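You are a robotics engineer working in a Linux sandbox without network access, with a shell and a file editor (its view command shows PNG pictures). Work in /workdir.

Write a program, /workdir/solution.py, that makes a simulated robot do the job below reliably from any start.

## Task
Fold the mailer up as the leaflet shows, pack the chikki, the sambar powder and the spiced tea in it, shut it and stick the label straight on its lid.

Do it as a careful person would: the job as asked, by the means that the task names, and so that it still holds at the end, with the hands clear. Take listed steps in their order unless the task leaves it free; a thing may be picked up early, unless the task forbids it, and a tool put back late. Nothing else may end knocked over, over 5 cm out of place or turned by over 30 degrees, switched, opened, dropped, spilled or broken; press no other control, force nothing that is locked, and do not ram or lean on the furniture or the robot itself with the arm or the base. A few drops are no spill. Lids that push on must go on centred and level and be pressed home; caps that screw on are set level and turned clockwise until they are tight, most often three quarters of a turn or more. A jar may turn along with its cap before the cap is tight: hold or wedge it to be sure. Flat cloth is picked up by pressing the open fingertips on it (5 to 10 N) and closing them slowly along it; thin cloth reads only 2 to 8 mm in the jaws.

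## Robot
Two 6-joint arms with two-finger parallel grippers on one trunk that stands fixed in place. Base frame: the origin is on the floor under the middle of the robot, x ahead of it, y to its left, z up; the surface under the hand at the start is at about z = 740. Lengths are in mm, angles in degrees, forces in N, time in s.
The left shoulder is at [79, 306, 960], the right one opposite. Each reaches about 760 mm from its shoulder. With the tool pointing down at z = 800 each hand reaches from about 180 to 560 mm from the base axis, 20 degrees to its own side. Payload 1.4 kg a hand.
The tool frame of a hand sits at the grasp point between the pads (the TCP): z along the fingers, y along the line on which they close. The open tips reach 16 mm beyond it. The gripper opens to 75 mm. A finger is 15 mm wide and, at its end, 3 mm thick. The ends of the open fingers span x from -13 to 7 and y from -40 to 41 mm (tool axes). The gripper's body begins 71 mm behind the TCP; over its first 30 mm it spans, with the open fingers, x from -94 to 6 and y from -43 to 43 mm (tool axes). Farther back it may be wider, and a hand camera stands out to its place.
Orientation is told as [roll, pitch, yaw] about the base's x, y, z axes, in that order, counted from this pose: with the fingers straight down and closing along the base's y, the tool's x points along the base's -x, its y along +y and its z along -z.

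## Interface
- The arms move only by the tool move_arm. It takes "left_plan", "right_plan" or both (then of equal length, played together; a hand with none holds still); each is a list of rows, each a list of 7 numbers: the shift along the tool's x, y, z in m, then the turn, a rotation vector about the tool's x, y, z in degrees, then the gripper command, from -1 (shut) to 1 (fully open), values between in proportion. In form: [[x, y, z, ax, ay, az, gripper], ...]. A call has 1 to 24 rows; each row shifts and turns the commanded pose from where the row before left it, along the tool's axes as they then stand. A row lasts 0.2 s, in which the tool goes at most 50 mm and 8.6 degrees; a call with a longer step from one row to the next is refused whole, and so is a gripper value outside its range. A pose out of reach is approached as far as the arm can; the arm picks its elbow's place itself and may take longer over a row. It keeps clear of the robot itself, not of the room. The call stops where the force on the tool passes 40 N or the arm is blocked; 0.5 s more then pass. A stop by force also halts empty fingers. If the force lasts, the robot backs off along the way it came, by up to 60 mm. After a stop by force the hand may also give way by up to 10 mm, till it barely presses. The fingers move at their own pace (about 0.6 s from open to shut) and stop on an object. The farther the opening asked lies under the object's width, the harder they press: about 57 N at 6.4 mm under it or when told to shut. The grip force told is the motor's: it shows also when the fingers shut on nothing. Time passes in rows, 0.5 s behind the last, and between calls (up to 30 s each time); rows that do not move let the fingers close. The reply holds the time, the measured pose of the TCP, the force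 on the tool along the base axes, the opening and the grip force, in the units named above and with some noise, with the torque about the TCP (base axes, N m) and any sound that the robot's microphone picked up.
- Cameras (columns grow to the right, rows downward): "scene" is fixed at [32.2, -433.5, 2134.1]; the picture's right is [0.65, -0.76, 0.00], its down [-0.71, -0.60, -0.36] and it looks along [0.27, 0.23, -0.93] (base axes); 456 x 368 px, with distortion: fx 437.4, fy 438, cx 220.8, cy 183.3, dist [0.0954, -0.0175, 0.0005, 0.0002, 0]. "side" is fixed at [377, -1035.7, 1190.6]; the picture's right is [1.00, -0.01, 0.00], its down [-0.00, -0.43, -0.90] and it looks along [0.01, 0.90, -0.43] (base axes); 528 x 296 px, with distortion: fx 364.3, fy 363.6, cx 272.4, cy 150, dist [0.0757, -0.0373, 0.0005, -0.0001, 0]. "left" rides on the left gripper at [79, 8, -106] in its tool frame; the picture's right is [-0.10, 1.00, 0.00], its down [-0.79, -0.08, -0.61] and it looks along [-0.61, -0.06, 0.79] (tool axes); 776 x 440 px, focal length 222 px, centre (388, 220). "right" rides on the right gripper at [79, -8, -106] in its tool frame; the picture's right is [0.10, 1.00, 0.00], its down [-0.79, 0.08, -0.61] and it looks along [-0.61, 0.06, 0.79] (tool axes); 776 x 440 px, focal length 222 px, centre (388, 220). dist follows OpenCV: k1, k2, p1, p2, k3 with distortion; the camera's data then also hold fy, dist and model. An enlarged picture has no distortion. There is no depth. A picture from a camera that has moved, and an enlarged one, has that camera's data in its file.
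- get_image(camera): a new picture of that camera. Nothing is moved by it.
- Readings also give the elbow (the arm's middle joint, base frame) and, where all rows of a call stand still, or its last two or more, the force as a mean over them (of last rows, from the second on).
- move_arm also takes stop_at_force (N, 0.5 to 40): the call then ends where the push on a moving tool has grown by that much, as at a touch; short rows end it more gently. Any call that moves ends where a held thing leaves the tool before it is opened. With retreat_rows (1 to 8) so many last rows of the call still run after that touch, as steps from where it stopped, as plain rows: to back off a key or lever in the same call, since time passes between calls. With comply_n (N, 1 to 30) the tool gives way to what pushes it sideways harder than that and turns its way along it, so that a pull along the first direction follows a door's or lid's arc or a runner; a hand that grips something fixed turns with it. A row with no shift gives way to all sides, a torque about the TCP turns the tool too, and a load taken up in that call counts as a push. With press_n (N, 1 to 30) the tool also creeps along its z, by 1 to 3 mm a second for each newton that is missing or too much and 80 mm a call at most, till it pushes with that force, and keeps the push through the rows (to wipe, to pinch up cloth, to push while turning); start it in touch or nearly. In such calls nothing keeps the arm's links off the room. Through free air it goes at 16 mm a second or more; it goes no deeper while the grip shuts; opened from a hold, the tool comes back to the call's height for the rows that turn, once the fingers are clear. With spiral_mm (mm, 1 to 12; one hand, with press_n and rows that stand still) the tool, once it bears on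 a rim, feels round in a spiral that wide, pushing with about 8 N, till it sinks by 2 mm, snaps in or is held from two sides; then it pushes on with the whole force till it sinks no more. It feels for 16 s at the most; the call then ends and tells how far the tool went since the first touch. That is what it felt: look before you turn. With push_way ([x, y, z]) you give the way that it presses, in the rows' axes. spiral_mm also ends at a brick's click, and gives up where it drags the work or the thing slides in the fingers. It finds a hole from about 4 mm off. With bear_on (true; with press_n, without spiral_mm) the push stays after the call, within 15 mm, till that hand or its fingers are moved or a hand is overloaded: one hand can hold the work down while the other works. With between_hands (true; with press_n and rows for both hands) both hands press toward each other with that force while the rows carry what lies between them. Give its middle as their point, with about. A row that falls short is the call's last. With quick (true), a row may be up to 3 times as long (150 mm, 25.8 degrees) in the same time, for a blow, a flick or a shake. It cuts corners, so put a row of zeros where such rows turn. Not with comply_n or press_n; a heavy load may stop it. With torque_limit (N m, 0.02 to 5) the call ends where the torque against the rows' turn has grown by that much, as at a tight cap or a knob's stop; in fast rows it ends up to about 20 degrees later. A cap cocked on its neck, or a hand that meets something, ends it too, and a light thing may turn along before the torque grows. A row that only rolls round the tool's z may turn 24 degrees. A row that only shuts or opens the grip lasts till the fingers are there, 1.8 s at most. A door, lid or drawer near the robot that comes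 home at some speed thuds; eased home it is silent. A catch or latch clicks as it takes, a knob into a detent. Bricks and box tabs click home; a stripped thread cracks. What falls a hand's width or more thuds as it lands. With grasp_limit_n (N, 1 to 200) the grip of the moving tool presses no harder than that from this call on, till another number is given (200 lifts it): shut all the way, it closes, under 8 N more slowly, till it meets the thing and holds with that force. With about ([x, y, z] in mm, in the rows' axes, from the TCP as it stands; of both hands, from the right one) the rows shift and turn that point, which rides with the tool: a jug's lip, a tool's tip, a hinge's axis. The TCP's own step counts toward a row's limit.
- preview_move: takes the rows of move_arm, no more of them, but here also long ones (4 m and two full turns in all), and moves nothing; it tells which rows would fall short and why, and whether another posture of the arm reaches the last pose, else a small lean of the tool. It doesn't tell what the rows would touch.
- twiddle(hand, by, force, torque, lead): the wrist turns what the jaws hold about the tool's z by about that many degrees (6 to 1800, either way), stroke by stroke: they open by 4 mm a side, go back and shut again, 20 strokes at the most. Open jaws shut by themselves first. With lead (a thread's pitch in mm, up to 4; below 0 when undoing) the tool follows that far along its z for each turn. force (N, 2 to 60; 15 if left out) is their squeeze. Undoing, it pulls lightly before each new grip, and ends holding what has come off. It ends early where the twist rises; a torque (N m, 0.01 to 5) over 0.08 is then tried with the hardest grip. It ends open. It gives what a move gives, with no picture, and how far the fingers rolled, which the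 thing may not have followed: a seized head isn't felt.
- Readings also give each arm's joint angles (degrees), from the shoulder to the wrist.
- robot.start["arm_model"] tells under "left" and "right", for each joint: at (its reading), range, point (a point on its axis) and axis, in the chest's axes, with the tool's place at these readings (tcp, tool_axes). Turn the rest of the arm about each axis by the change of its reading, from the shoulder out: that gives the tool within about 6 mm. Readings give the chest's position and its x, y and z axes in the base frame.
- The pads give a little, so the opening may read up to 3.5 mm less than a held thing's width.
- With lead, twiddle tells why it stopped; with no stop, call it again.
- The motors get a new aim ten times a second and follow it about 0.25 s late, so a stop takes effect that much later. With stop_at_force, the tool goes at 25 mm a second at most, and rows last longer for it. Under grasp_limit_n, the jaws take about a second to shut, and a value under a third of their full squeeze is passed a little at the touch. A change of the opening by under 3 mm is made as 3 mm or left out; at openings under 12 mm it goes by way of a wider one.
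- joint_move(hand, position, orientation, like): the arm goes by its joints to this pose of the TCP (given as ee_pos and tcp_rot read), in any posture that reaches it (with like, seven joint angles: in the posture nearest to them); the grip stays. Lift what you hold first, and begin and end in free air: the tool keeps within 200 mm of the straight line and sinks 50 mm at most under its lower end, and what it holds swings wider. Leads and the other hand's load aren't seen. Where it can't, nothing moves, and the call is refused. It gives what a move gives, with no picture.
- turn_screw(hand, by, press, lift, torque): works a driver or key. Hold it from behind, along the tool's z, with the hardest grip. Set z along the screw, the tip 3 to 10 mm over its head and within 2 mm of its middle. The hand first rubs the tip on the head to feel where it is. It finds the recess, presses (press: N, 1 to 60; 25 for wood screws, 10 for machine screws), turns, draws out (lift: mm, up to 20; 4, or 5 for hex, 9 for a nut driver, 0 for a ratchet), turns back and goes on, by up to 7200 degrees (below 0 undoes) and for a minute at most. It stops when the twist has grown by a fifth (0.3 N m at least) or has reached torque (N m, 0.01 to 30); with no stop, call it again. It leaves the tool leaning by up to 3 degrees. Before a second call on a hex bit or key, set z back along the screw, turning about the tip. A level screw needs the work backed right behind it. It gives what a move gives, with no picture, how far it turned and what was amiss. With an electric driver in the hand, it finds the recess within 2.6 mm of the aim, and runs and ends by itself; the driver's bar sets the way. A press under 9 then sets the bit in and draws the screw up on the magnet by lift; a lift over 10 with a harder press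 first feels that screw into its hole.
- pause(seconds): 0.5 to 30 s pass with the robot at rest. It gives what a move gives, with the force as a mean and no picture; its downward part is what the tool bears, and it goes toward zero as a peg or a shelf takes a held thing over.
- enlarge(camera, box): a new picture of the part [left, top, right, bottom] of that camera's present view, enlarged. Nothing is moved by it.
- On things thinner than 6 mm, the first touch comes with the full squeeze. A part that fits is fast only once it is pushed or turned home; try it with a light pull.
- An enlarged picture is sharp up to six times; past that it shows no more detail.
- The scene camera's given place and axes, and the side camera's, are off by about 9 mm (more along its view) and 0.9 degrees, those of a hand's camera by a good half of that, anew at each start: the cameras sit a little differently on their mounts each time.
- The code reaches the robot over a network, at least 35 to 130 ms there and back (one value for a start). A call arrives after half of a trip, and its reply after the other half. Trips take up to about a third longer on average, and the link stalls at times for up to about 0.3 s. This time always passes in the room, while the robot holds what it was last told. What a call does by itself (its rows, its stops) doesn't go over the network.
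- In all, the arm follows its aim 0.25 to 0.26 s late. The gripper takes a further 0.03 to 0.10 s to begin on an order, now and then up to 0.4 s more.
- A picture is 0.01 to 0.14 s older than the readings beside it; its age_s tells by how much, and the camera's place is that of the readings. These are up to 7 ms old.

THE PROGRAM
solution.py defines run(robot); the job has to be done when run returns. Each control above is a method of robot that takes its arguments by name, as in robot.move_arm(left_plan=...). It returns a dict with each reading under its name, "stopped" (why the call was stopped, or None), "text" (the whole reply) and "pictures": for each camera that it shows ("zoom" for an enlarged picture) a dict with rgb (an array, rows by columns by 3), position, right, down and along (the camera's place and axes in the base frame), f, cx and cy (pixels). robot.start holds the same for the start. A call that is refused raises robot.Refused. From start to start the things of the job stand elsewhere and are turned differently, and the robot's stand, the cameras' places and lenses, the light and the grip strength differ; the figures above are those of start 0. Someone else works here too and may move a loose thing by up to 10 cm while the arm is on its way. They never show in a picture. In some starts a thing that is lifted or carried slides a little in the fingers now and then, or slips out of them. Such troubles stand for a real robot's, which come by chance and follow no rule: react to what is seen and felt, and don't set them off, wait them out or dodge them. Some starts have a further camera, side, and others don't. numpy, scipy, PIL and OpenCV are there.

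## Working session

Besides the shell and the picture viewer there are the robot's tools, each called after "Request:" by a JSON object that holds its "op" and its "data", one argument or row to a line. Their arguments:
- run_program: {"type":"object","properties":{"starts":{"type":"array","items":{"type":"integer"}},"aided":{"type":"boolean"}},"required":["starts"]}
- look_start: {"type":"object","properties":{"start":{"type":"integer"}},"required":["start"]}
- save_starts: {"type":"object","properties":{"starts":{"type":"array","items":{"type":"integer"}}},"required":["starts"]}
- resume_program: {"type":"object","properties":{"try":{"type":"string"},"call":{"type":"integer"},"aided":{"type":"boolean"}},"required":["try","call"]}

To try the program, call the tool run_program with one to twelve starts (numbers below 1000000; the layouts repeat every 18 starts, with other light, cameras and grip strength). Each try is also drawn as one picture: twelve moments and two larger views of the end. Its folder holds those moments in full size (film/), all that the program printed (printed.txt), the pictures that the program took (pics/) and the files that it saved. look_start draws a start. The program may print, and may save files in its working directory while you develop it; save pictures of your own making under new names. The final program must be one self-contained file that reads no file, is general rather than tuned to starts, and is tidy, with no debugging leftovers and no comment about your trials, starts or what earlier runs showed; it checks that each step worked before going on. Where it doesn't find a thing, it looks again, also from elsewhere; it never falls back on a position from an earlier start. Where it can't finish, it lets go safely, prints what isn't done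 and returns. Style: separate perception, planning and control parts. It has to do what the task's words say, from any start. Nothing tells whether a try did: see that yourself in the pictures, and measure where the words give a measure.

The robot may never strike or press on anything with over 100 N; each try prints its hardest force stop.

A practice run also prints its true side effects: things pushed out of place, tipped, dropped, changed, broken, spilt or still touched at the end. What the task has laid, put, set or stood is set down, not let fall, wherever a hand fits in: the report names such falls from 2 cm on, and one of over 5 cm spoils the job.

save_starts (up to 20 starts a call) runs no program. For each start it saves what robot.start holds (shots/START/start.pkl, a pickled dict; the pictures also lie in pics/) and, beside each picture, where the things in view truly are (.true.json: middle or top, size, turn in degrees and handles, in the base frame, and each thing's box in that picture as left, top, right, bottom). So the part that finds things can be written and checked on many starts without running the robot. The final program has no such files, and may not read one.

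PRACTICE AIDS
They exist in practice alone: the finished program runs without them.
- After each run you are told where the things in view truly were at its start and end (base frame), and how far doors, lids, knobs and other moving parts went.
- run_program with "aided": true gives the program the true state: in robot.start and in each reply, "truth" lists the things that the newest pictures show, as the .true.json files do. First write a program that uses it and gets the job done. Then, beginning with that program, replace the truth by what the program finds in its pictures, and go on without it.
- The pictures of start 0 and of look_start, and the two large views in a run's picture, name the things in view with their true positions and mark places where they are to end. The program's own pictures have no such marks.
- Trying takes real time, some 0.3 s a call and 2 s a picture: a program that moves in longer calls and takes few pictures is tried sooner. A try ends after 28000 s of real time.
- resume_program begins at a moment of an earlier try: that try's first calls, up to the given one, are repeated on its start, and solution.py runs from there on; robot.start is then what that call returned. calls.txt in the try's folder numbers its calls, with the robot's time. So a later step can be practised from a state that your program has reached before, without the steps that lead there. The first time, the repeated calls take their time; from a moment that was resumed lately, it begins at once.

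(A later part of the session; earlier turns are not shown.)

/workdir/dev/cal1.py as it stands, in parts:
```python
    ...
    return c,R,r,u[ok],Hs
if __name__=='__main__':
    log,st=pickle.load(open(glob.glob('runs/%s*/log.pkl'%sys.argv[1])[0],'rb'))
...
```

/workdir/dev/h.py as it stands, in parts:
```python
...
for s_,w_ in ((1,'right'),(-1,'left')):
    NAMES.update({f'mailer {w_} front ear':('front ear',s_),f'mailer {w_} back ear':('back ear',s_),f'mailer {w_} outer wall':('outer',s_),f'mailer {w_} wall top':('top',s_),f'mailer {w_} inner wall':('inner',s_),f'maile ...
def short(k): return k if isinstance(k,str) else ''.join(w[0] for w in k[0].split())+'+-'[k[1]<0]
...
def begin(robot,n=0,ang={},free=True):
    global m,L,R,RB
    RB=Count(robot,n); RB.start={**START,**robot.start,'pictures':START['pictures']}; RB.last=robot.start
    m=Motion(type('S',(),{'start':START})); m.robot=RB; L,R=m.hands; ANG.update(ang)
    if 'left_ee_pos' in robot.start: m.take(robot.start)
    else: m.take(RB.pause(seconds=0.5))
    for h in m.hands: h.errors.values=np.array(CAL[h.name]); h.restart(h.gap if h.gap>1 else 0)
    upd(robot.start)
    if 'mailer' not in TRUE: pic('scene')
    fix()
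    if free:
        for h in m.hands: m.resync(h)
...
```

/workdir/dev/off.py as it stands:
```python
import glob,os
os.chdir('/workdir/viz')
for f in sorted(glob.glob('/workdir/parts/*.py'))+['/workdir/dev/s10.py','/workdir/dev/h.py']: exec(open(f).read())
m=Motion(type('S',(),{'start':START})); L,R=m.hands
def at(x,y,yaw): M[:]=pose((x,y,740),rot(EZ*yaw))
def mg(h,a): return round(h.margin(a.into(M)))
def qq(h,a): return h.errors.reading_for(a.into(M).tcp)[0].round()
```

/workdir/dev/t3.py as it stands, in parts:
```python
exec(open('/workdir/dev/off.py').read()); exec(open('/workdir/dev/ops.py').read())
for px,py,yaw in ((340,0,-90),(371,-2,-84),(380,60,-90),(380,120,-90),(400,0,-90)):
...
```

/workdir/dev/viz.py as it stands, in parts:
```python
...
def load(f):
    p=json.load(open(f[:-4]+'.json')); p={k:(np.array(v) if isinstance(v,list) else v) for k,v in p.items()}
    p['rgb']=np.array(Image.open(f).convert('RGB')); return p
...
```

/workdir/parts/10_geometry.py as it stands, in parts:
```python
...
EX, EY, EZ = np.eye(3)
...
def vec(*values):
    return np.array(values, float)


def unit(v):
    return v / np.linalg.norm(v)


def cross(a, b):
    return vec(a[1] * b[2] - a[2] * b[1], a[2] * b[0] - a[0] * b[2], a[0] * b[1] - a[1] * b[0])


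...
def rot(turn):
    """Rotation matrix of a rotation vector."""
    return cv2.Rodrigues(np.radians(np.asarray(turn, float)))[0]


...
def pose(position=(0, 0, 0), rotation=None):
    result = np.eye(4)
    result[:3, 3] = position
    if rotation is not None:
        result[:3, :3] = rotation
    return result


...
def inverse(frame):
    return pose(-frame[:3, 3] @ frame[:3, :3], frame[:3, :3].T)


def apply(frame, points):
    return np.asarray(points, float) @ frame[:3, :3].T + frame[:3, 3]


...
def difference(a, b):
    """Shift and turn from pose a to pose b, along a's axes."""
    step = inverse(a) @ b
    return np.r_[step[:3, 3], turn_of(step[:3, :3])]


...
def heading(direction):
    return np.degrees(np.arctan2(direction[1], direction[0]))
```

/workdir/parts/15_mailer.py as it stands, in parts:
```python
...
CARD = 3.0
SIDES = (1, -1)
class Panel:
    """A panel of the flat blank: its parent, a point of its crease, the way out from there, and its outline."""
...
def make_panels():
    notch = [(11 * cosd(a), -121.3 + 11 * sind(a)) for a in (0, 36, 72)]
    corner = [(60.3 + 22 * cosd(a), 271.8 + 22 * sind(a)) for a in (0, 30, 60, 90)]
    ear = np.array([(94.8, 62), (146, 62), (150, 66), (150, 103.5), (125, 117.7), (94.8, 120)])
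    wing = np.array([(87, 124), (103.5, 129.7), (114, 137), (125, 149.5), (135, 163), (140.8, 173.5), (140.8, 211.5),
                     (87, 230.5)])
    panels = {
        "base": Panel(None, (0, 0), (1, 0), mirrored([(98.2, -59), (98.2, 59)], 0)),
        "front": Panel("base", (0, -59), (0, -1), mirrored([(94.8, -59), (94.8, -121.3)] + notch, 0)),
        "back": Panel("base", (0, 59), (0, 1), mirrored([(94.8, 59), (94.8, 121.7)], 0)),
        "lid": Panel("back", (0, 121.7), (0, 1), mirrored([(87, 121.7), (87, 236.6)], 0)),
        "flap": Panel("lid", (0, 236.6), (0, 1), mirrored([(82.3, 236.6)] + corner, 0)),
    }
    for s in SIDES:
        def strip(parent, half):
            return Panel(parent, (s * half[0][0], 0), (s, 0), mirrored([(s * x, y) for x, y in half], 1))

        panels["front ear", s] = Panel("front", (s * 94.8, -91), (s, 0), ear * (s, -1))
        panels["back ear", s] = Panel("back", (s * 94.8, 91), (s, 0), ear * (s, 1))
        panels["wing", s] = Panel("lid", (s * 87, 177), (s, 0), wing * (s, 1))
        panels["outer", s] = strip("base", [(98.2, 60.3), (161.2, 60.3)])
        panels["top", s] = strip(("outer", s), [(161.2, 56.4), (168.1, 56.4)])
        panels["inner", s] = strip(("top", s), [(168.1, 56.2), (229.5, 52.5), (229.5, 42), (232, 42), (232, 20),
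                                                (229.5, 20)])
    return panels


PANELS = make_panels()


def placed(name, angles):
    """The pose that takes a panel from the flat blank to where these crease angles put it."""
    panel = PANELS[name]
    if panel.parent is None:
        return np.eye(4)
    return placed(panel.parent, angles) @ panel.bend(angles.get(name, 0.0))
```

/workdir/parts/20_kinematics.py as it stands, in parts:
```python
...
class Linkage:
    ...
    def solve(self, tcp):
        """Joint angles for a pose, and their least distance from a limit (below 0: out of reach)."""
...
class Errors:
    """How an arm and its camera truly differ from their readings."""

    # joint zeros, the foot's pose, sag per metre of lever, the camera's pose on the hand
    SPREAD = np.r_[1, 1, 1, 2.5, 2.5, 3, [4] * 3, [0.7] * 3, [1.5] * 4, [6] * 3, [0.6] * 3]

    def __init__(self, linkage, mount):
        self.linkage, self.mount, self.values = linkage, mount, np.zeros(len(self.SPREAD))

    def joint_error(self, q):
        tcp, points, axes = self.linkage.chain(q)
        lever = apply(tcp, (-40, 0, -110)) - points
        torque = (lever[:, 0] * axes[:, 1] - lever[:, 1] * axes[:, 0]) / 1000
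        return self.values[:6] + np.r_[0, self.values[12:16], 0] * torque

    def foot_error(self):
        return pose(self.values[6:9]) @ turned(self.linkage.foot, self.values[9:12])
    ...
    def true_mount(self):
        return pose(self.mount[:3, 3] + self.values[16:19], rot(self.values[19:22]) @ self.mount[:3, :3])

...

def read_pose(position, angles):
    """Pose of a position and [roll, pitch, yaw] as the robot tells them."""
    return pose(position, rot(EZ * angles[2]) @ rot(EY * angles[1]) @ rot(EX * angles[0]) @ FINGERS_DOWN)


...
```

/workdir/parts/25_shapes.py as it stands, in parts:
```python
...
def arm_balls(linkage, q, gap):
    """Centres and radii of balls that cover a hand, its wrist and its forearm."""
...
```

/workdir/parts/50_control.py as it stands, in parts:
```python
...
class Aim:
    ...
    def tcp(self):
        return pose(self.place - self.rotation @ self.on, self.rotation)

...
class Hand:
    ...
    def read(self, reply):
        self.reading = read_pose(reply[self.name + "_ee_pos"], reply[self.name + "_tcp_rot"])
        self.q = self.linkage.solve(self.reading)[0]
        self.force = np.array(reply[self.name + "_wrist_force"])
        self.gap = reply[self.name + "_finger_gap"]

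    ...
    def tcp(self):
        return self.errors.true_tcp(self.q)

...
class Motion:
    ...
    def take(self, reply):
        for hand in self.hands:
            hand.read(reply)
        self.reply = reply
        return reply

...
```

View /workdir/viz/m.png

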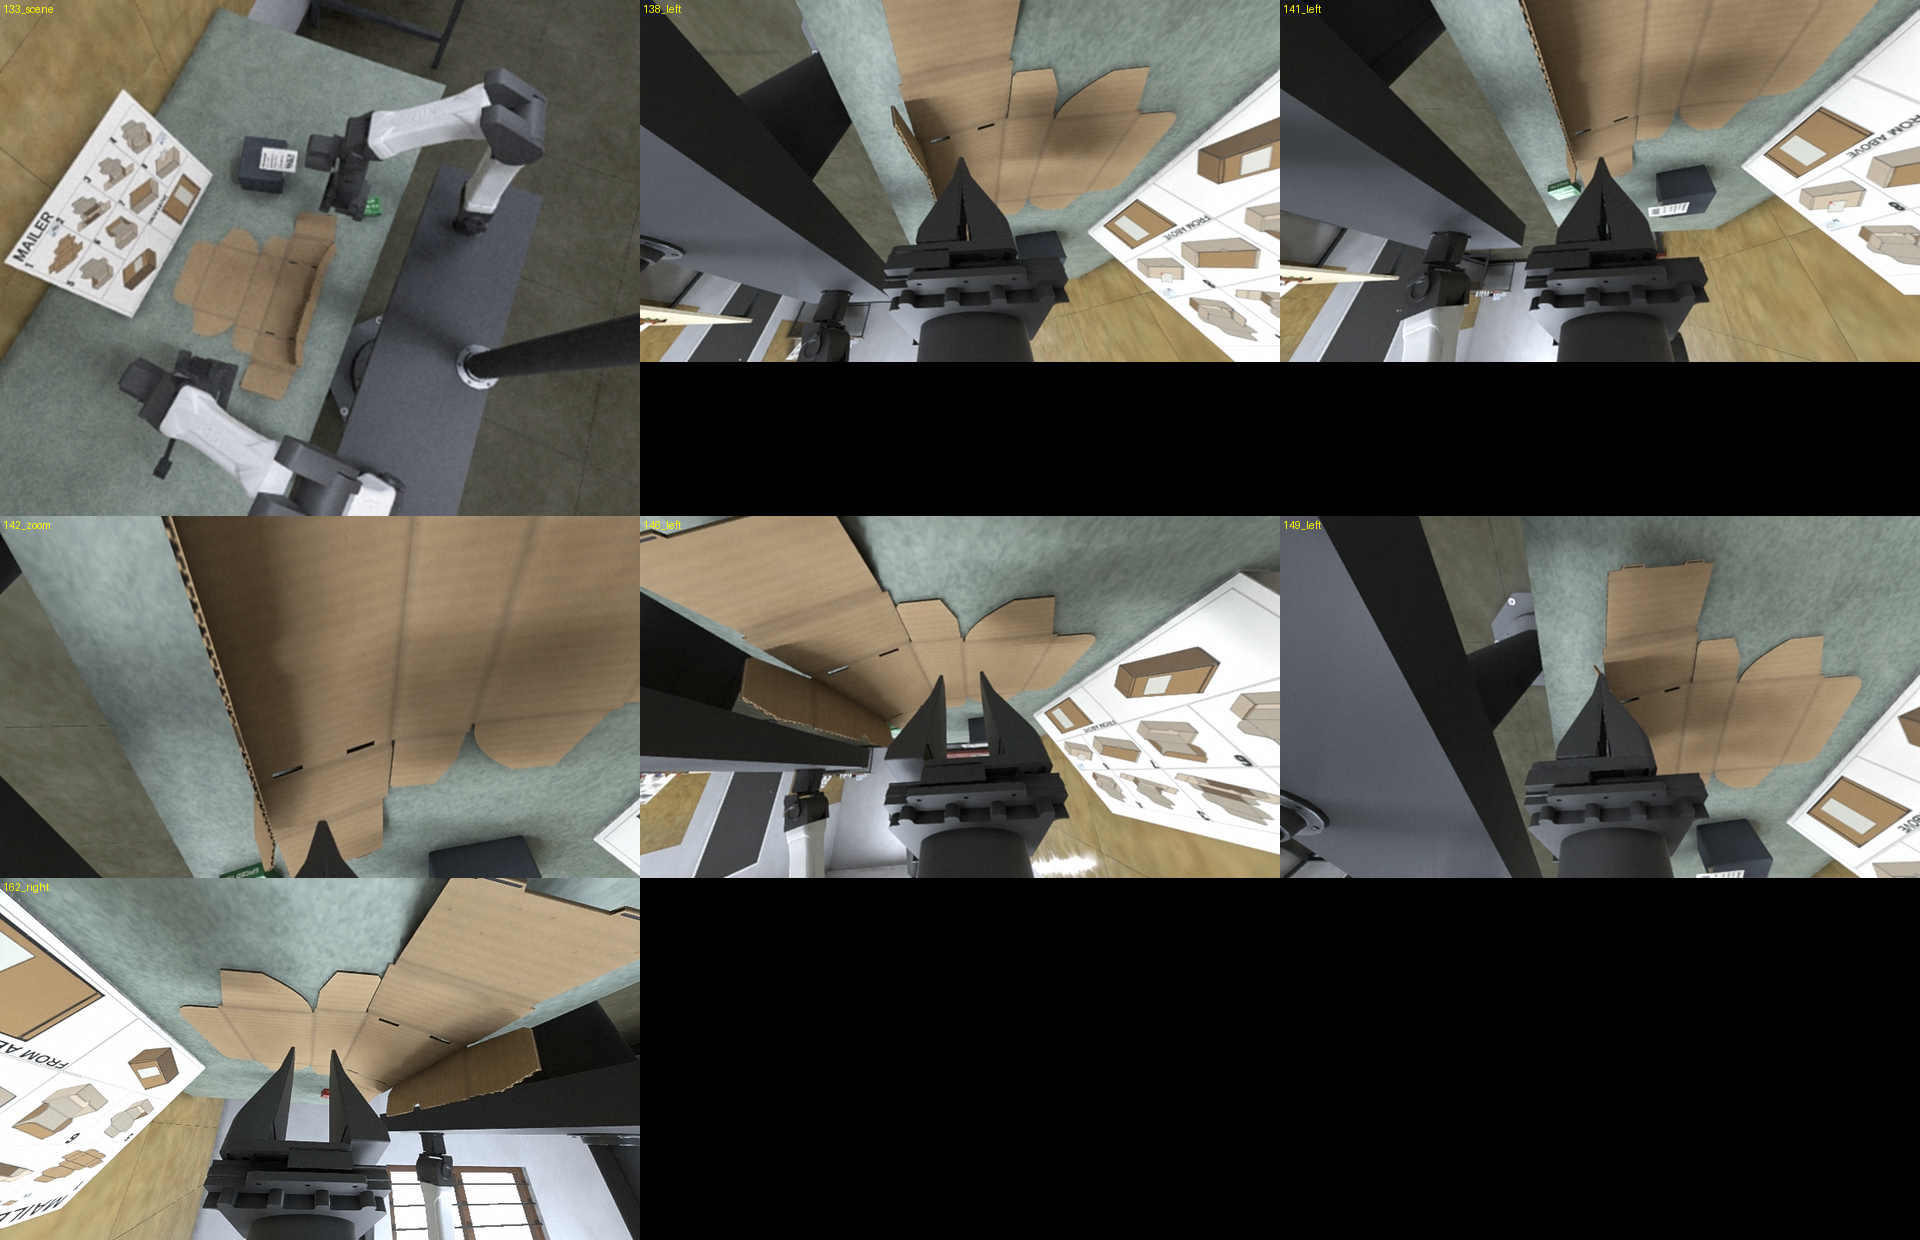

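```bash
cd /workdir && python3 - <<'EOF'
import re
s=open('parts/15_mailer.py').read()
s=s.replace('''"base": Panel(None, (0, 0), (1, 0), mirrored''','''"base": Panel(None, (0, 59), (0, -1), mirrored''')
s=s[:s.index('PANELS = make_panels()')]+'''PANELS = make_panels()
NAMES = list(PANELS)
SLOTS = [np.array([(89.3, 19), (94.5, 19), (94.5, 43), (89.3, 43)]) * (s, t) for s in SIDES for t in SIDES]


def placed(name, angles):
    """The pose that takes a panel from the flat blank to where these crease angles put it.

    The base has an angle, too: the weight of the lid can tip it up about its back crease.
    """
    panel = PANELS[name]
    bend = panel.bend(angles.get(name, 0.0))
    return bend if panel.parent is None else placed(panel.parent, angles) @ bend


def all_placed(angles):
    frames = {None: np.eye(4)}
    for name, panel in PANELS.items():
        frames[name] = frames[panel.parent] @ panel.bend(angles.get(name, 0.0))
    return np.array([frames[name] for name in NAMES])


def hangs_on(name, other):
    return name is not None and (name == other or hangs_on(PANELS[name].parent, other))

'''
open('parts/15_mailer.py','w').write(s)
s=open('dev/h.py').read().replace('NAMES','TNAMES'); open('dev/h.py','w').write(s)
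s=open('parts/20_kinematics.py').read()
s=s.replace('''    # joint zeros, the foot's pose, sag per metre of lever, the camera's pose on the hand
    SPREAD = np.r_[1, 1, 1, 2.5, 2.5, 3, [4] * 3, [0.7] * 3, [1.5] * 4, [6] * 3, [0.6] * 3]

    def __init__(self, linkage, mount):
        self.linkage, self.mount, self.values = linkage, mount, np.zeros(len(self.SPREAD))
''','''    # joint zeros, the foot's pose, sag per metre of lever, the camera's pose on the hand, the last posture's own part
    SPREAD = np.r_[1, 1, 1, 2.5, 2.5, 3, [4] * 3, [0.7] * 3, [1.5] * 4, [6] * 3, [0.6] * 3, [0.25] * 3, [0.6] * 3]
    LOCAL = slice(22, 28)

    def __init__(self, linkage, mount):
        self.linkage, self.mount, self.values = linkage, mount, np.zeros(len(self.SPREAD))
        self.posture = np.zeros(6)

    def likeness(self, q):
        """How much of what was seen at the last posture holds at this one."""
        return np.exp(-((q - self.posture) ** 2).sum() / (2 * 45 ** 2))
''')
s=s.replace('''return self.values[:6] + np.r_[0, self.values[12:16], 0] * torque''','''return self.values[:6] + np.r_[0, self.values[12:16], 0] * torque + self.values[self.LOCAL] * self.likeness(q)''')
open('parts/20_kinematics.py','w').write(s)
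EOF
cat > parts/30_camera.py <<'EOF'

# ============================================================================
# Perception: pictures
# ============================================================================

TINT_OVER_TABLE = vec(0.22, 0.19)  # log(R/G) and log(G/B) of the card, less those of the table


def camera_pose(picture):
    axes = np.stack([picture["right"], picture["down"], picture["along"]], 1)
    u, _, vt = np.linalg.svd(axes)
    return pose(picture["position"], u @ vt)


def tint(colours):
    logs = np.log(np.asarray(colours, np.float32) + 4)
    return logs[..., :2] - logs[..., 1:]


def step(value, low, high):
    return np.clip((value - low) / (high - low), 0, 1)


def dot(a, b):
    return (a * b).sum(-1)


def units(vectors):
    return vectors / (np.linalg.norm(vectors, axis=-1, keepdims=True) + 1e-9)


class View:
    """One picture; points are given in its camera's frame."""

    def __init__(self, picture):
        self.rgb = cv2.GaussianBlur(picture["rgb"].astype(np.float32), (0, 0), 0.6)
        self.f, self.centre = picture["f"], vec(picture["cx"], picture["cy"]) - 0.5
        self.size = vec(*self.rgb.shape[1::-1])
        self.robot_depth = np.full(self.rgb.shape[:2], 1e4, np.float32)
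        self.card = vec(150, 128, 98)

    def project(self, points):
        return points[..., :2] / np.maximum(points[..., 2:], 1) * self.f + self.centre

    def rays(self, pixels):
        return np.concatenate([(pixels - self.centre) / self.f, np.ones_like(pixels[..., :1])], -1)

    def at(self, pixels, image=None, how=cv2.INTER_LINEAR):
        image = self.rgb if image is None else image
        grid = pixels.reshape(max(len(pixels), 1), -1, 2).astype(np.float32)
        found = cv2.remap(image, grid, None, how, borderMode=cv2.BORDER_REPLICATE) if pixels.size else np.zeros(0)
        return found.reshape(pixels.shape[:-1] + image.shape[2:])

    def hide(self, centres, radii):
        """Marks what these balls of the robot cover."""
        for index in np.argsort(-centres[:, 2]):
            centre, radius = centres[index], radii[index] + 2
            if centre[2] > radius:
                pixel = self.project(centre)
                width = radius * self.f / centre[2]
                axes = int(width * np.linalg.norm(centre) / centre[2] + 2), int(width + 2)
                if np.abs(pixel).max() < 5000:
                    cv2.ellipse(self.robot_depth, (int(pixel[0]), int(pixel[1])), axes, heading(centre), 0, 360,
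                                float(centre[2] - radius), -1)

    def shows(self, points, border=4):
        pixels = self.project(points)
        inside = (pixels > border).all(-1) & (pixels < self.size - 1 - border).all(-1) & (points[..., 2] > 25)
        return inside & (self.at(pixels, self.robot_depth, cv2.INTER_NEAREST) > points[..., 2])

    def cardness(self, colours):
        """From 0 to 1: how much colours look like the card, lit or shaded."""
        off, way = tint(colours) - tint(self.card), unit(TINT_OVER_TABLE)
        along, across = off @ way, off @ vec(-way[1], way[0])
        return (step(along, -0.2, -0.09) * step(along, 0.6, 0.4) * step(np.abs(across), 0.26, 0.13)
                * step(colours.sum(-1) / self.card.sum(), 0.1, 0.25))

    def learn_card(self, colours):
        """Takes the card's colour from samples that are mostly of card."""
        for _ in range(2):
            chosen = colours[self.cardness(colours) > 0.3]
            if len(chosen) > 20:
                bright = chosen.sum(1) >= np.percentile(chosen.sum(1), 40)
                self.card = np.median(chosen[bright], 0).astype(float)

    def edges(self, pixels, normals, reach, bare, count=4):
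        """Offsets and strengths of the places along each normal where card ends; bare: no card lies beyond."""
        offsets = np.arange(-2 * int(reach) - 6, 2 * int(reach) + 7) / 2
        line = pixels[:, None] + normals[:, None] * offsets[:, None]
        beside = (normals[:, ::-1] * (1.4, -1.4))[:, None]
        colours = (self.at(line - beside) + self.at(line) + self.at(line + beside)) / 3
        relative = colours / self.card
        shade, hue = relative.mean(-1), 1.5 * (relative[..., 0] - relative[..., 2])
        fall, change = shade[:, 3:-7] - shade[:, 7:-3], hue[:, 3:-7] - hue[:, 7:-3]
        size = np.hypot(fall, np.maximum(change, 0))
        before, middle, after = size[:, :-2], size[:, 1:-1], size[:, 2:]
        within, beyond = colours[:, 1:-11], colours[:, 11:-1]
        strength = ((middle > before) & (middle >= after)) * self.cardness(within)
        strength *= step(middle / (shade[:, 1:-11] + 0.3), 0.06, 0.22)
        unchanged = self.cardness(beyond) * step(fall[:, 1:-1] / (shade[:, 1:-11] + 0.3), 0.25, 0.05)
        strength *= 1 - unchanged * np.where(bare, 0.85, 0.3)[:, None]
        place = offsets[6:-6] + 0.25 * (after - before) / np.maximum(2 * middle - before - after, 1e-6).clip(
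            np.abs(after - before))
        best = np.argsort(-strength * (1 - 0.5 * np.abs(offsets[6:-6]) / reach), 1)[:, :count]
        return np.take_along_axis(place, best, 1), np.take_along_axis(strength, best, 1)

EOF
cat > parts/32_sketch.py <<'EOF'

# ============================================================================
# Perception: the mailer as a camera would see it
# ============================================================================

class Blank:
    """The flat blank as a map of its panels, and points along its cut edges and creases."""

    CORNER, SCALE = vec(-240, -130), 4

    def __init__(self):
        self.map = np.full((430 * self.SCALE, 480 * self.SCALE), -1, np.int8)
        shapes = [(index, panel.outline) for index, panel in enumerate(PANELS.values())]
        for index, outline in shapes + [(-1, slot) for slot in SLOTS]:
            corners = np.round(((outline - self.CORNER) * self.SCALE - 0.5) * 8).astype(np.int32)
            cv2.fillPoly(self.map, [corners], index, shift=3)
        self.parent = np.array([NAMES.index(panel.parent or "base") for panel in PANELS.values()])
        self.lineage = np.array([[hangs_on(name, other) for other in NAMES] for name in NAMES])
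        rows = np.vstack([self.rim(index, outline) for index, outline in shapes + [(0, slot) for slot in SLOTS]])
        self.points, self.out = np.c_[rows[:, :2], np.zeros(len(rows))], np.c_[rows[:, 2:4], np.zeros(len(rows))]
        self.panel, self.crease = rows[:, 4].astype(int), rows[:, 5] > 0
        grid = np.mgrid[-235:240:12, -125:295:12].reshape(2, -1).T
        self.inside = np.c_[grid, np.full(len(grid), CARD / 2)][self.panel_at(grid) >= 0]

    def panel_at(self, points):
        cell = ((points[..., :2] - self.CORNER) * self.SCALE).clip(0, vec(*self.map.shape[::-1]) - 1).astype(int)
        return self.map[cell[..., 1], cell[..., 0]]

    def rim(self, index, outline):
        """Rows of x, y, the way out, the panel, and whether it is the panel's crease."""
        rows = []
        for a, b in zip(outline, np.roll(outline, -1, 0)):
            count = int(np.linalg.norm(b - a) / 5 + 0.4)
            for part in (np.arange(count) + 0.5) / max(count, 1):
                point, out = a + (b - a) * part, unit(b - a)[::-1] * (1, -1)
                if self.panel_at(point - 0.8 * out) != index:
                    out = -out
                beyond = self.panel_at(point + 0.8 * out)
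                if beyond < 0 or beyond == self.parent[index] != index:
                    rows.append((*point, *out, index, beyond >= 0))
        return np.array(rows, float)


BLANK = Blank()


def cast(frames, eye, rays):
    """For rays from an eye: how far along each the nearest panel lies, and which it is (-1: none)."""
    origins = np.einsum("pi,pij->pj", eye - frames[:, :3, 3], frames[:, :3, :3])
    ways = rays @ frames[:, :3, :3]
    face = np.where(origins[:, 2] > CARD / 2, CARD, 0)
    far = (face - origins[:, 2])[:, None] / (ways[..., 2] + 1e-9)
    hit = BLANK.panel_at(origins[:, None] + ways * far[..., None]) == np.arange(len(frames))[:, None]
    far = np.where(hit & (far > 0), far, np.inf)
    return far.min(0), np.where(np.isfinite(far.min(0)), far.argmin(0), -1)


class Sketch:
    """The edges of the mailer that a camera sees, and how they shift in its picture as the mailer changes."""

    def __init__(self, view, camera, angles, among=slice(None)):
        """camera: its pose in the mailer's frame."""
        self.view, frames, eye = view, all_placed(angles), camera[:3, 3]
        panel, crease = BLANK.panel[among], BLANK.crease[among]
        turn = frames[panel, :3, :3]
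        points = np.einsum("nij,nj->ni", turn, BLANK.points[among]) + frames[panel, :3, 3] + turn[..., 2] * CARD / 2
        out = np.einsum("nij,nj->ni", turn, BLANK.out[among])
        outward = units(np.cross(np.cross(turn[..., 2], out), points - eye))
        outward *= np.sign(dot(outward, out))[:, None]
        facing = turn[..., 2] * np.sign(dot(eye - points, turn[..., 2]))[:, None]
        points = points + np.where(crease[:, None], outward, facing) * CARD / 2
        onward = np.einsum("nij,nj->ni", frames[BLANK.parent[panel], :3, :3], BLANK.out[among])
        seen, slope = apply(inverse(camera), points), (outward @ camera[:3, :3])[:, :2]
        gain = view.f / np.maximum(seen[:, 2], 1) / (np.linalg.norm(slope, axis=1) + 1e-6)
        keep = np.flatnonzero(view.shows(seen) & (~crease | (dot(onward, outward) < -0.1)))
        points, outward, gain = points[keep], outward[keep], gain[keep]
        aside = outward * (1.5 + 2 / gain)[:, None]
        far, hit = cast(frames, eye, np.vstack([points - aside, points + aside]) - eye)
        (far_in, far_out), (hit_in, hit_out) = far.reshape(2, -1), hit.reshape(2, -1)
        near = 1 - 7 / np.linalg.norm(points - eye, axis=1)
        good = (hit_in >= 0) & ((hit_in == panel[keep]) | (far_in > near)) & (far_out > near) & (points[:, 2] > -3)
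        good &= ~crease[keep] | (hit_out < 0) | (far_out > 3 - 2 * near)
        keep, points, outward, gain = keep[good], points[good], outward[good], gain[good]
        self.panel, self.bare, self.gain = panel[keep], hit_out[good] < 0, gain
        self.pixels, self.normals = view.project(seen[keep]), units(slope[keep])
        creases = np.array([apply(frame, each.crease) for frame, each in zip(frames, PANELS.values())])
        axes = np.array([frame[:3, :3] @ each.axis for frame, each in zip(frames, PANELS.values())])
        moment = np.cross(points, outward)
        bends = (moment @ axes.T - outward @ np.cross(axes, creases).T) * BLANK.lineage[self.panel]
        self.slopes = np.c_[outward, np.radians(moment), np.radians(bends)] * gain[:, None]

    def edges(self, reach):
        return self.view.edges(self.pixels, self.normals, reach, self.bare)

    def matches(self, width=1.5):
        """From 0 to 1: how well each edge point meets an edge in the picture."""
        offsets, strengths = self.edges(2 * width + 1)
        return (strengths * np.exp(-0.5 * (offsets / width) ** 2)).max(1, initial=0)

EOF
cat > parts/34_belief.py <<'EOF'

# ============================================================================
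# Perception: what is known of the mailer and of the robot's own errors
# ============================================================================

class Belief:
    """A Kalman filter over the mailer's place, its crease angles and the errors of each camera's pose."""

    PLACE, FOLDS = slice(0, 4), slice(4, 4 + len(NAMES))

    def __init__(self, eyes):
        """eyes: for each camera an object with the values of its errors and their SPREAD."""
        spreads = [np.r_[100, 100, 6, 50, np.full(len(NAMES), 0.3)]] + [eye.SPREAD for eye in eyes]
        ends = np.cumsum([len(spread) for spread in spreads])
        self.values, self.covariance = np.zeros(ends[-1]), np.diag(np.concatenate(spreads) ** 2)
        self.values[2] = 740
        self.part = {eye: np.arange(first, last) for eye, first, last in zip(eyes, ends, ends[1:])}
        for eye, part in self.part.items():
            eye.values = self.values[part[0]:part[-1] + 1]

    @property
    def frame(self):
        return pose(self.values[:3], rot(EZ * self.values[3]))

    @property
    def angles(self):
        return dict(zip(NAMES, self.values[self.FOLDS].tolist()))

    def index(self, name):
        return self.FOLDS.start + NAMES.index(name)

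    def spread(self, name):
        return np.sqrt(self.covariance[self.index(name), self.index(name)])

    def assume(self, index, value, spread):
        self.values[index] = value
        self.covariance[index], self.covariance[:, index] = 0, 0
        self.covariance[index, index] = np.square(spread)

    def expect(self, name, angle, spread):
        self.assume(self.index(name), angle, spread)

    def loosen(self, shift=0.0, turn=0.0, folds=0.0):
        """Allows for what may have moved unseen."""
        added = np.r_[shift, shift, 0, turn, np.broadcast_to(folds, len(NAMES))] ** 2
        self.covariance[np.diag_indices(len(added))] += added

    def new_posture(self, errors, q):
        local, kept = self.part[errors][errors.LOCAL], 0.97 * errors.likeness(q)
        self.values[local] *= kept
        self.covariance[local] *= kept
        self.covariance[:, local] *= kept
        self.covariance[local, local] += (1 - kept ** 2) * errors.SPREAD[errors.LOCAL] ** 2
        errors.posture = q

    def slopes(self, measure, indices):
        """How a function of the belief changes with each of these values."""
        start = measure()
        result = np.zeros((len(start), len(self.values)))
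        for index in indices:
            self.values[index] += 0.01
            result[:, index] = (measure() - start) / 0.01
            self.values[index] -= 0.01
        return result

    def settle(self, slopes, information):
        """Narrows the covariance by what a measurement told."""
        across = self.covariance @ slopes.T
        self.covariance -= across @ np.linalg.solve(np.eye(len(slopes)) + information @ slopes @ across,
                                                    information @ across.T)
        self.covariance = (self.covariance + self.covariance.T) / 2


class Fit:
    """Bends the belief till its sketch of the mailer lies on the edges in one picture."""

    NOISE = 2.0  # pixels; well above the scatter, since neighbouring points err alike

    def __init__(self, belief, view, eye, camera):
        """camera: a function that gives the camera's pose in the base frame as now believed."""
        self.belief, self.view, self.camera = belief, view, camera
        self.prior = belief.values.copy()
        start = inverse(camera()) @ belief.frame
        rigid = belief.slopes(lambda: difference(start, inverse(camera()) @ belief.frame),
                              np.r_[0:4, belief.part[eye]])
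        self.slopes = np.vstack([rigid, np.eye(len(self.prior))[belief.FOLDS]])
        self.across = belief.covariance @ self.slopes.T
        self.information = np.zeros((len(self.slopes),) * 2)

    def sketch(self, angles=None, among=slice(None)):
        return Sketch(self.view, inverse(self.belief.frame) @ self.camera(), angles or self.belief.angles, among)

    def learn_card(self):
        frames = all_placed(self.belief.angles)[BLANK.panel_at(BLANK.inside)]
        points = np.einsum("nij,nj->ni", frames[:, :3, :3], BLANK.inside) + frames[:, :3, 3]
        seen = apply(inverse(self.camera()) @ self.belief.frame, points)
        self.view.learn_card(self.view.at(self.view.project(seen[self.view.shows(seen)])))

    def refine(self, width=1.0, rounds=8):
        """Draws each edge point to the edges near it, the likelier the harder, while the search narrows."""
        values, spread = self.belief.values, self.slopes @ self.across
        search, same = spread * width ** 2, np.eye(len(spread))
        for _ in range(rounds):
            sketch = self.sketch()
            if len(sketch.pixels) < 10:
                return
            slopes, start = sketch.slopes, self.slopes @ (values - self.prior)
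            variance = np.minimum(dot(slopes @ search, slopes), 25 ** 2) + 0.6
            offsets, strengths = sketch.edges(min(2.5 * np.sqrt(variance.max()) + 2, 60))
            change = start
            for _ in range(3):
                misses = offsets - (slopes @ (change - start))[:, None]
                chances = strengths * np.exp(-0.5 * misses ** 2 / variance[:, None])
                total = chances.sum(1) + 1e-9
                targets = dot(chances, offsets) / total + slopes @ start
                weights = total / (total + 0.15) * np.minimum(total, 1) ** 0.3 / (self.NOISE ** 2 + 2 * variance)
                self.information = slopes.T @ (slopes * weights[:, None])
                pull = np.linalg.solve(same + self.information @ spread, slopes.T @ (weights * targets))
                change = spread @ pull
            values[:] = self.prior + self.across @ pull
            search = 0.35 * search + 0.65 * width * np.linalg.solve(same + spread @ self.information, spread)

    def quality(self):
        """The share of the edge points in view that meet an edge, and their number."""
        matches = self.sketch().matches()
        return matches.sum() / (len(matches) + 5), len(matches)

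    def accept(self):
        self.belief.settle(self.slopes, self.information)

    def reject(self):
        self.belief.values[:] = self.prior

EOF
cat > dev/p1.py <<'EOF'
exec(open('/workdir/dev/off.py').read())
import pickle,time
from PIL import Image
def draw(view,sk,txt=''):
    im=cv2.resize(np.clip(view.rgb,0,255).astype(np.uint8),None,fx=2,fy=2); mt=sk.matches()
    for p,q in zip(sk.pixels,mt): cv2.circle(im,(int(p[0]*2+1),int(p[1]*2+1)),2,(0,255,0) if q>.4 else (255,0,0),-1)
    cv2.putText(im,txt,(5,30),0,1,(255,255,0),2); return im
def sheet(ims,cols=2,w=900):
    ims=[cv2.resize(i,(w,w*440//776),interpolation=cv2.INTER_AREA) for i in ims]; ims+=[ims[0]*0]*(-len(ims)%cols)
    Image.fromarray(np.vstack([np.hstack(ims[i:i+cols]) for i in range(0,len(ims),cols)])).save('/workdir/viz/m.png')
def look(B,h,picture):
    B.new_posture(h.errors,h.q); view=View(picture); cam=lambda:h.tcp@h.errors.true_mount()
    for o in m.hands:
        c,r=arm_balls(o.linkage,o.q,o.gap); view.hide(apply(inverse(cam()),apply(o.tcp@inverse(o.reading),c)),r)
    f=Fit(B,view,h.errors,cam); f.learn_card(); f.refine(); return f
if __name__=='__main__':
    D,_=pickle.load(open('/workdir/runs/041_start10/data.pkl','rb'))
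    B=Belief([L.errors,R.errors]); B.assume([0,1,3],[371,-1.5,-84],[5,5,2])
    for k,v in {'base':15,'front':80,('inner',1):10,('inner',-1):18,'back':14,('front ear',1):-8,('front ear',-1):-8}.items(): B.expect(k,v,7)
    ims=[]
    for d in D:
        if d['cam'] not in('left','right'): continue
        m.take(d['reply']); h=L if d['cam']=='left' else R; B.loosen(0.3,0.1,0.5); t=time.time()
        t0=inverse(B.frame)@h.tcp; f=look(B,h,d['pic']); q=f.quality(); f.accept()
        print(h.name[0],'%.2f %d'%q,'%.2fs'%(time.time()-t),B.values[:4],'tcp',(inverse(B.frame)@h.tcp-t0)[:3,3],{short(k):round(v,1) for k,v in B.angles.items() if abs(v)>1},f.view.card)
        ims.append(draw(f.view,f.sketch()))
    sheet(ims[:6])
EOF
sed -i 's/h.errors.values=np.array(CAL\[h.name\])/h.errors.values[:22]=CAL[h.name]/' dev/h.py; python3 dev/p1.py
```

```text
l 0.80 199 0.10s [372.2  -3.5 739.  -83.3] tcp [5.5 0.3 6.3] {'base': 19.2, 'front': 85.9, 'back': 16.0, 'fe+': -8.0, 'i+': 10.0, 'fe-': -14.2, 'i-': 16.3} [164.1 142.1 112. ]
l 0.81 196 0.05s [371.6  -2.2 738.  -84.9] tcp [ 0.5  5.  -5. ] {'base': 19.4, 'front': 85.4, 'back': 17.5, 'fe+': -11.8, 'i+': 12.1, 'fe-': -14.0, 'i-': 16.4} [148.6 126.7  99. ]
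l 0.87 176 0.05s [371.4  -2.3 738.3 -84.9] tcp [-0.4  0.5 -0. ] {'base': 19.4, 'front': 85.5, 'back': 17.8, 'fe+': -12.4, 'i+': 13.1, 'fe-': -14.1, 'i-': 16.5} [144.9 123.8  96.9]
l 0.78 266 0.09s [371.8  -2.5 738.3 -85.3] tcp [-1.8 -1.   0.4] {'base': 20.0, 'front': 85.0, 'back': 18.3, 'fe+': -12.6, 'i+': 13.2, 'fe-': -14.2, 'i-': 15.3} [168.7 147.4 115.8]
l 0.84 233 0.06s [371.8  -2.8 738.4 -85.3] tcp [0.2 3.3 0.8] {'base': 19.1, 'front': 85.1, 'back': 18.0, 'fe+': -12.6, 'i+': 13.3, 'fe-': -14.2, 'i-': 15.8} [158.4 136.7 107.6]
r 0.87 249 0.10s [372.1  -1.7 738.6 -85. ] tcp [11.  -2.4 -0.6] {'base': 19.2, 'front': 84.0, 'back': 17.6, 'fe+': -13.5, 'i+': 13.4, 'fe-': -14.1, 'i-': 15.6} [176.7 157.3 126.7]
r 0.88 212 0.05s [372.2  -1.8 738.1 -84.8] tcp [ 0.8  0.7 -2.4] {'base': 19.1, 'front': 83.6, 'back': 17.7, 'fe+': -13.4, 'i+': 13.4, 'fe-': -13.7, 'i-': 15.5} [166.  146.9 117.9]
r 0.90 181 0.05s [372.3  -1.8 738.  -84.8] tcp [ 0.1 -0.3  0.3] {'base': 19.3, 'front': 84.2, 'back': 17.9, 'fe+': -13.4, 'i+': 13.4, 'fe-': -13.7, 'i-': 15.1} [167.  147.2 117.8]
r 0.91 328 0.09s [373.7  -2.3 738.4 -84.6] tcp [-2.  -1.1 -3.3] {'base': 19.2, 'front': 83.5, 'back': 18.1, 'fe+': -13.9, 'i+': 14.4, 'fe-': -13.7, 'i-': 15.2} [184.5 163.7 131.1]
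r 0.88 226 0.06s [374.   -2.4 738.1 -84.5] tcp [-2.   2.4  1.9] {'base': 18.5, 'front': 83.6, 'back': 17.7, 'fe+': -13.8, 'i+': 14.6, 'fe-': -13.7, 'i-': 15.2} [199.6 177.9 144.4]
```

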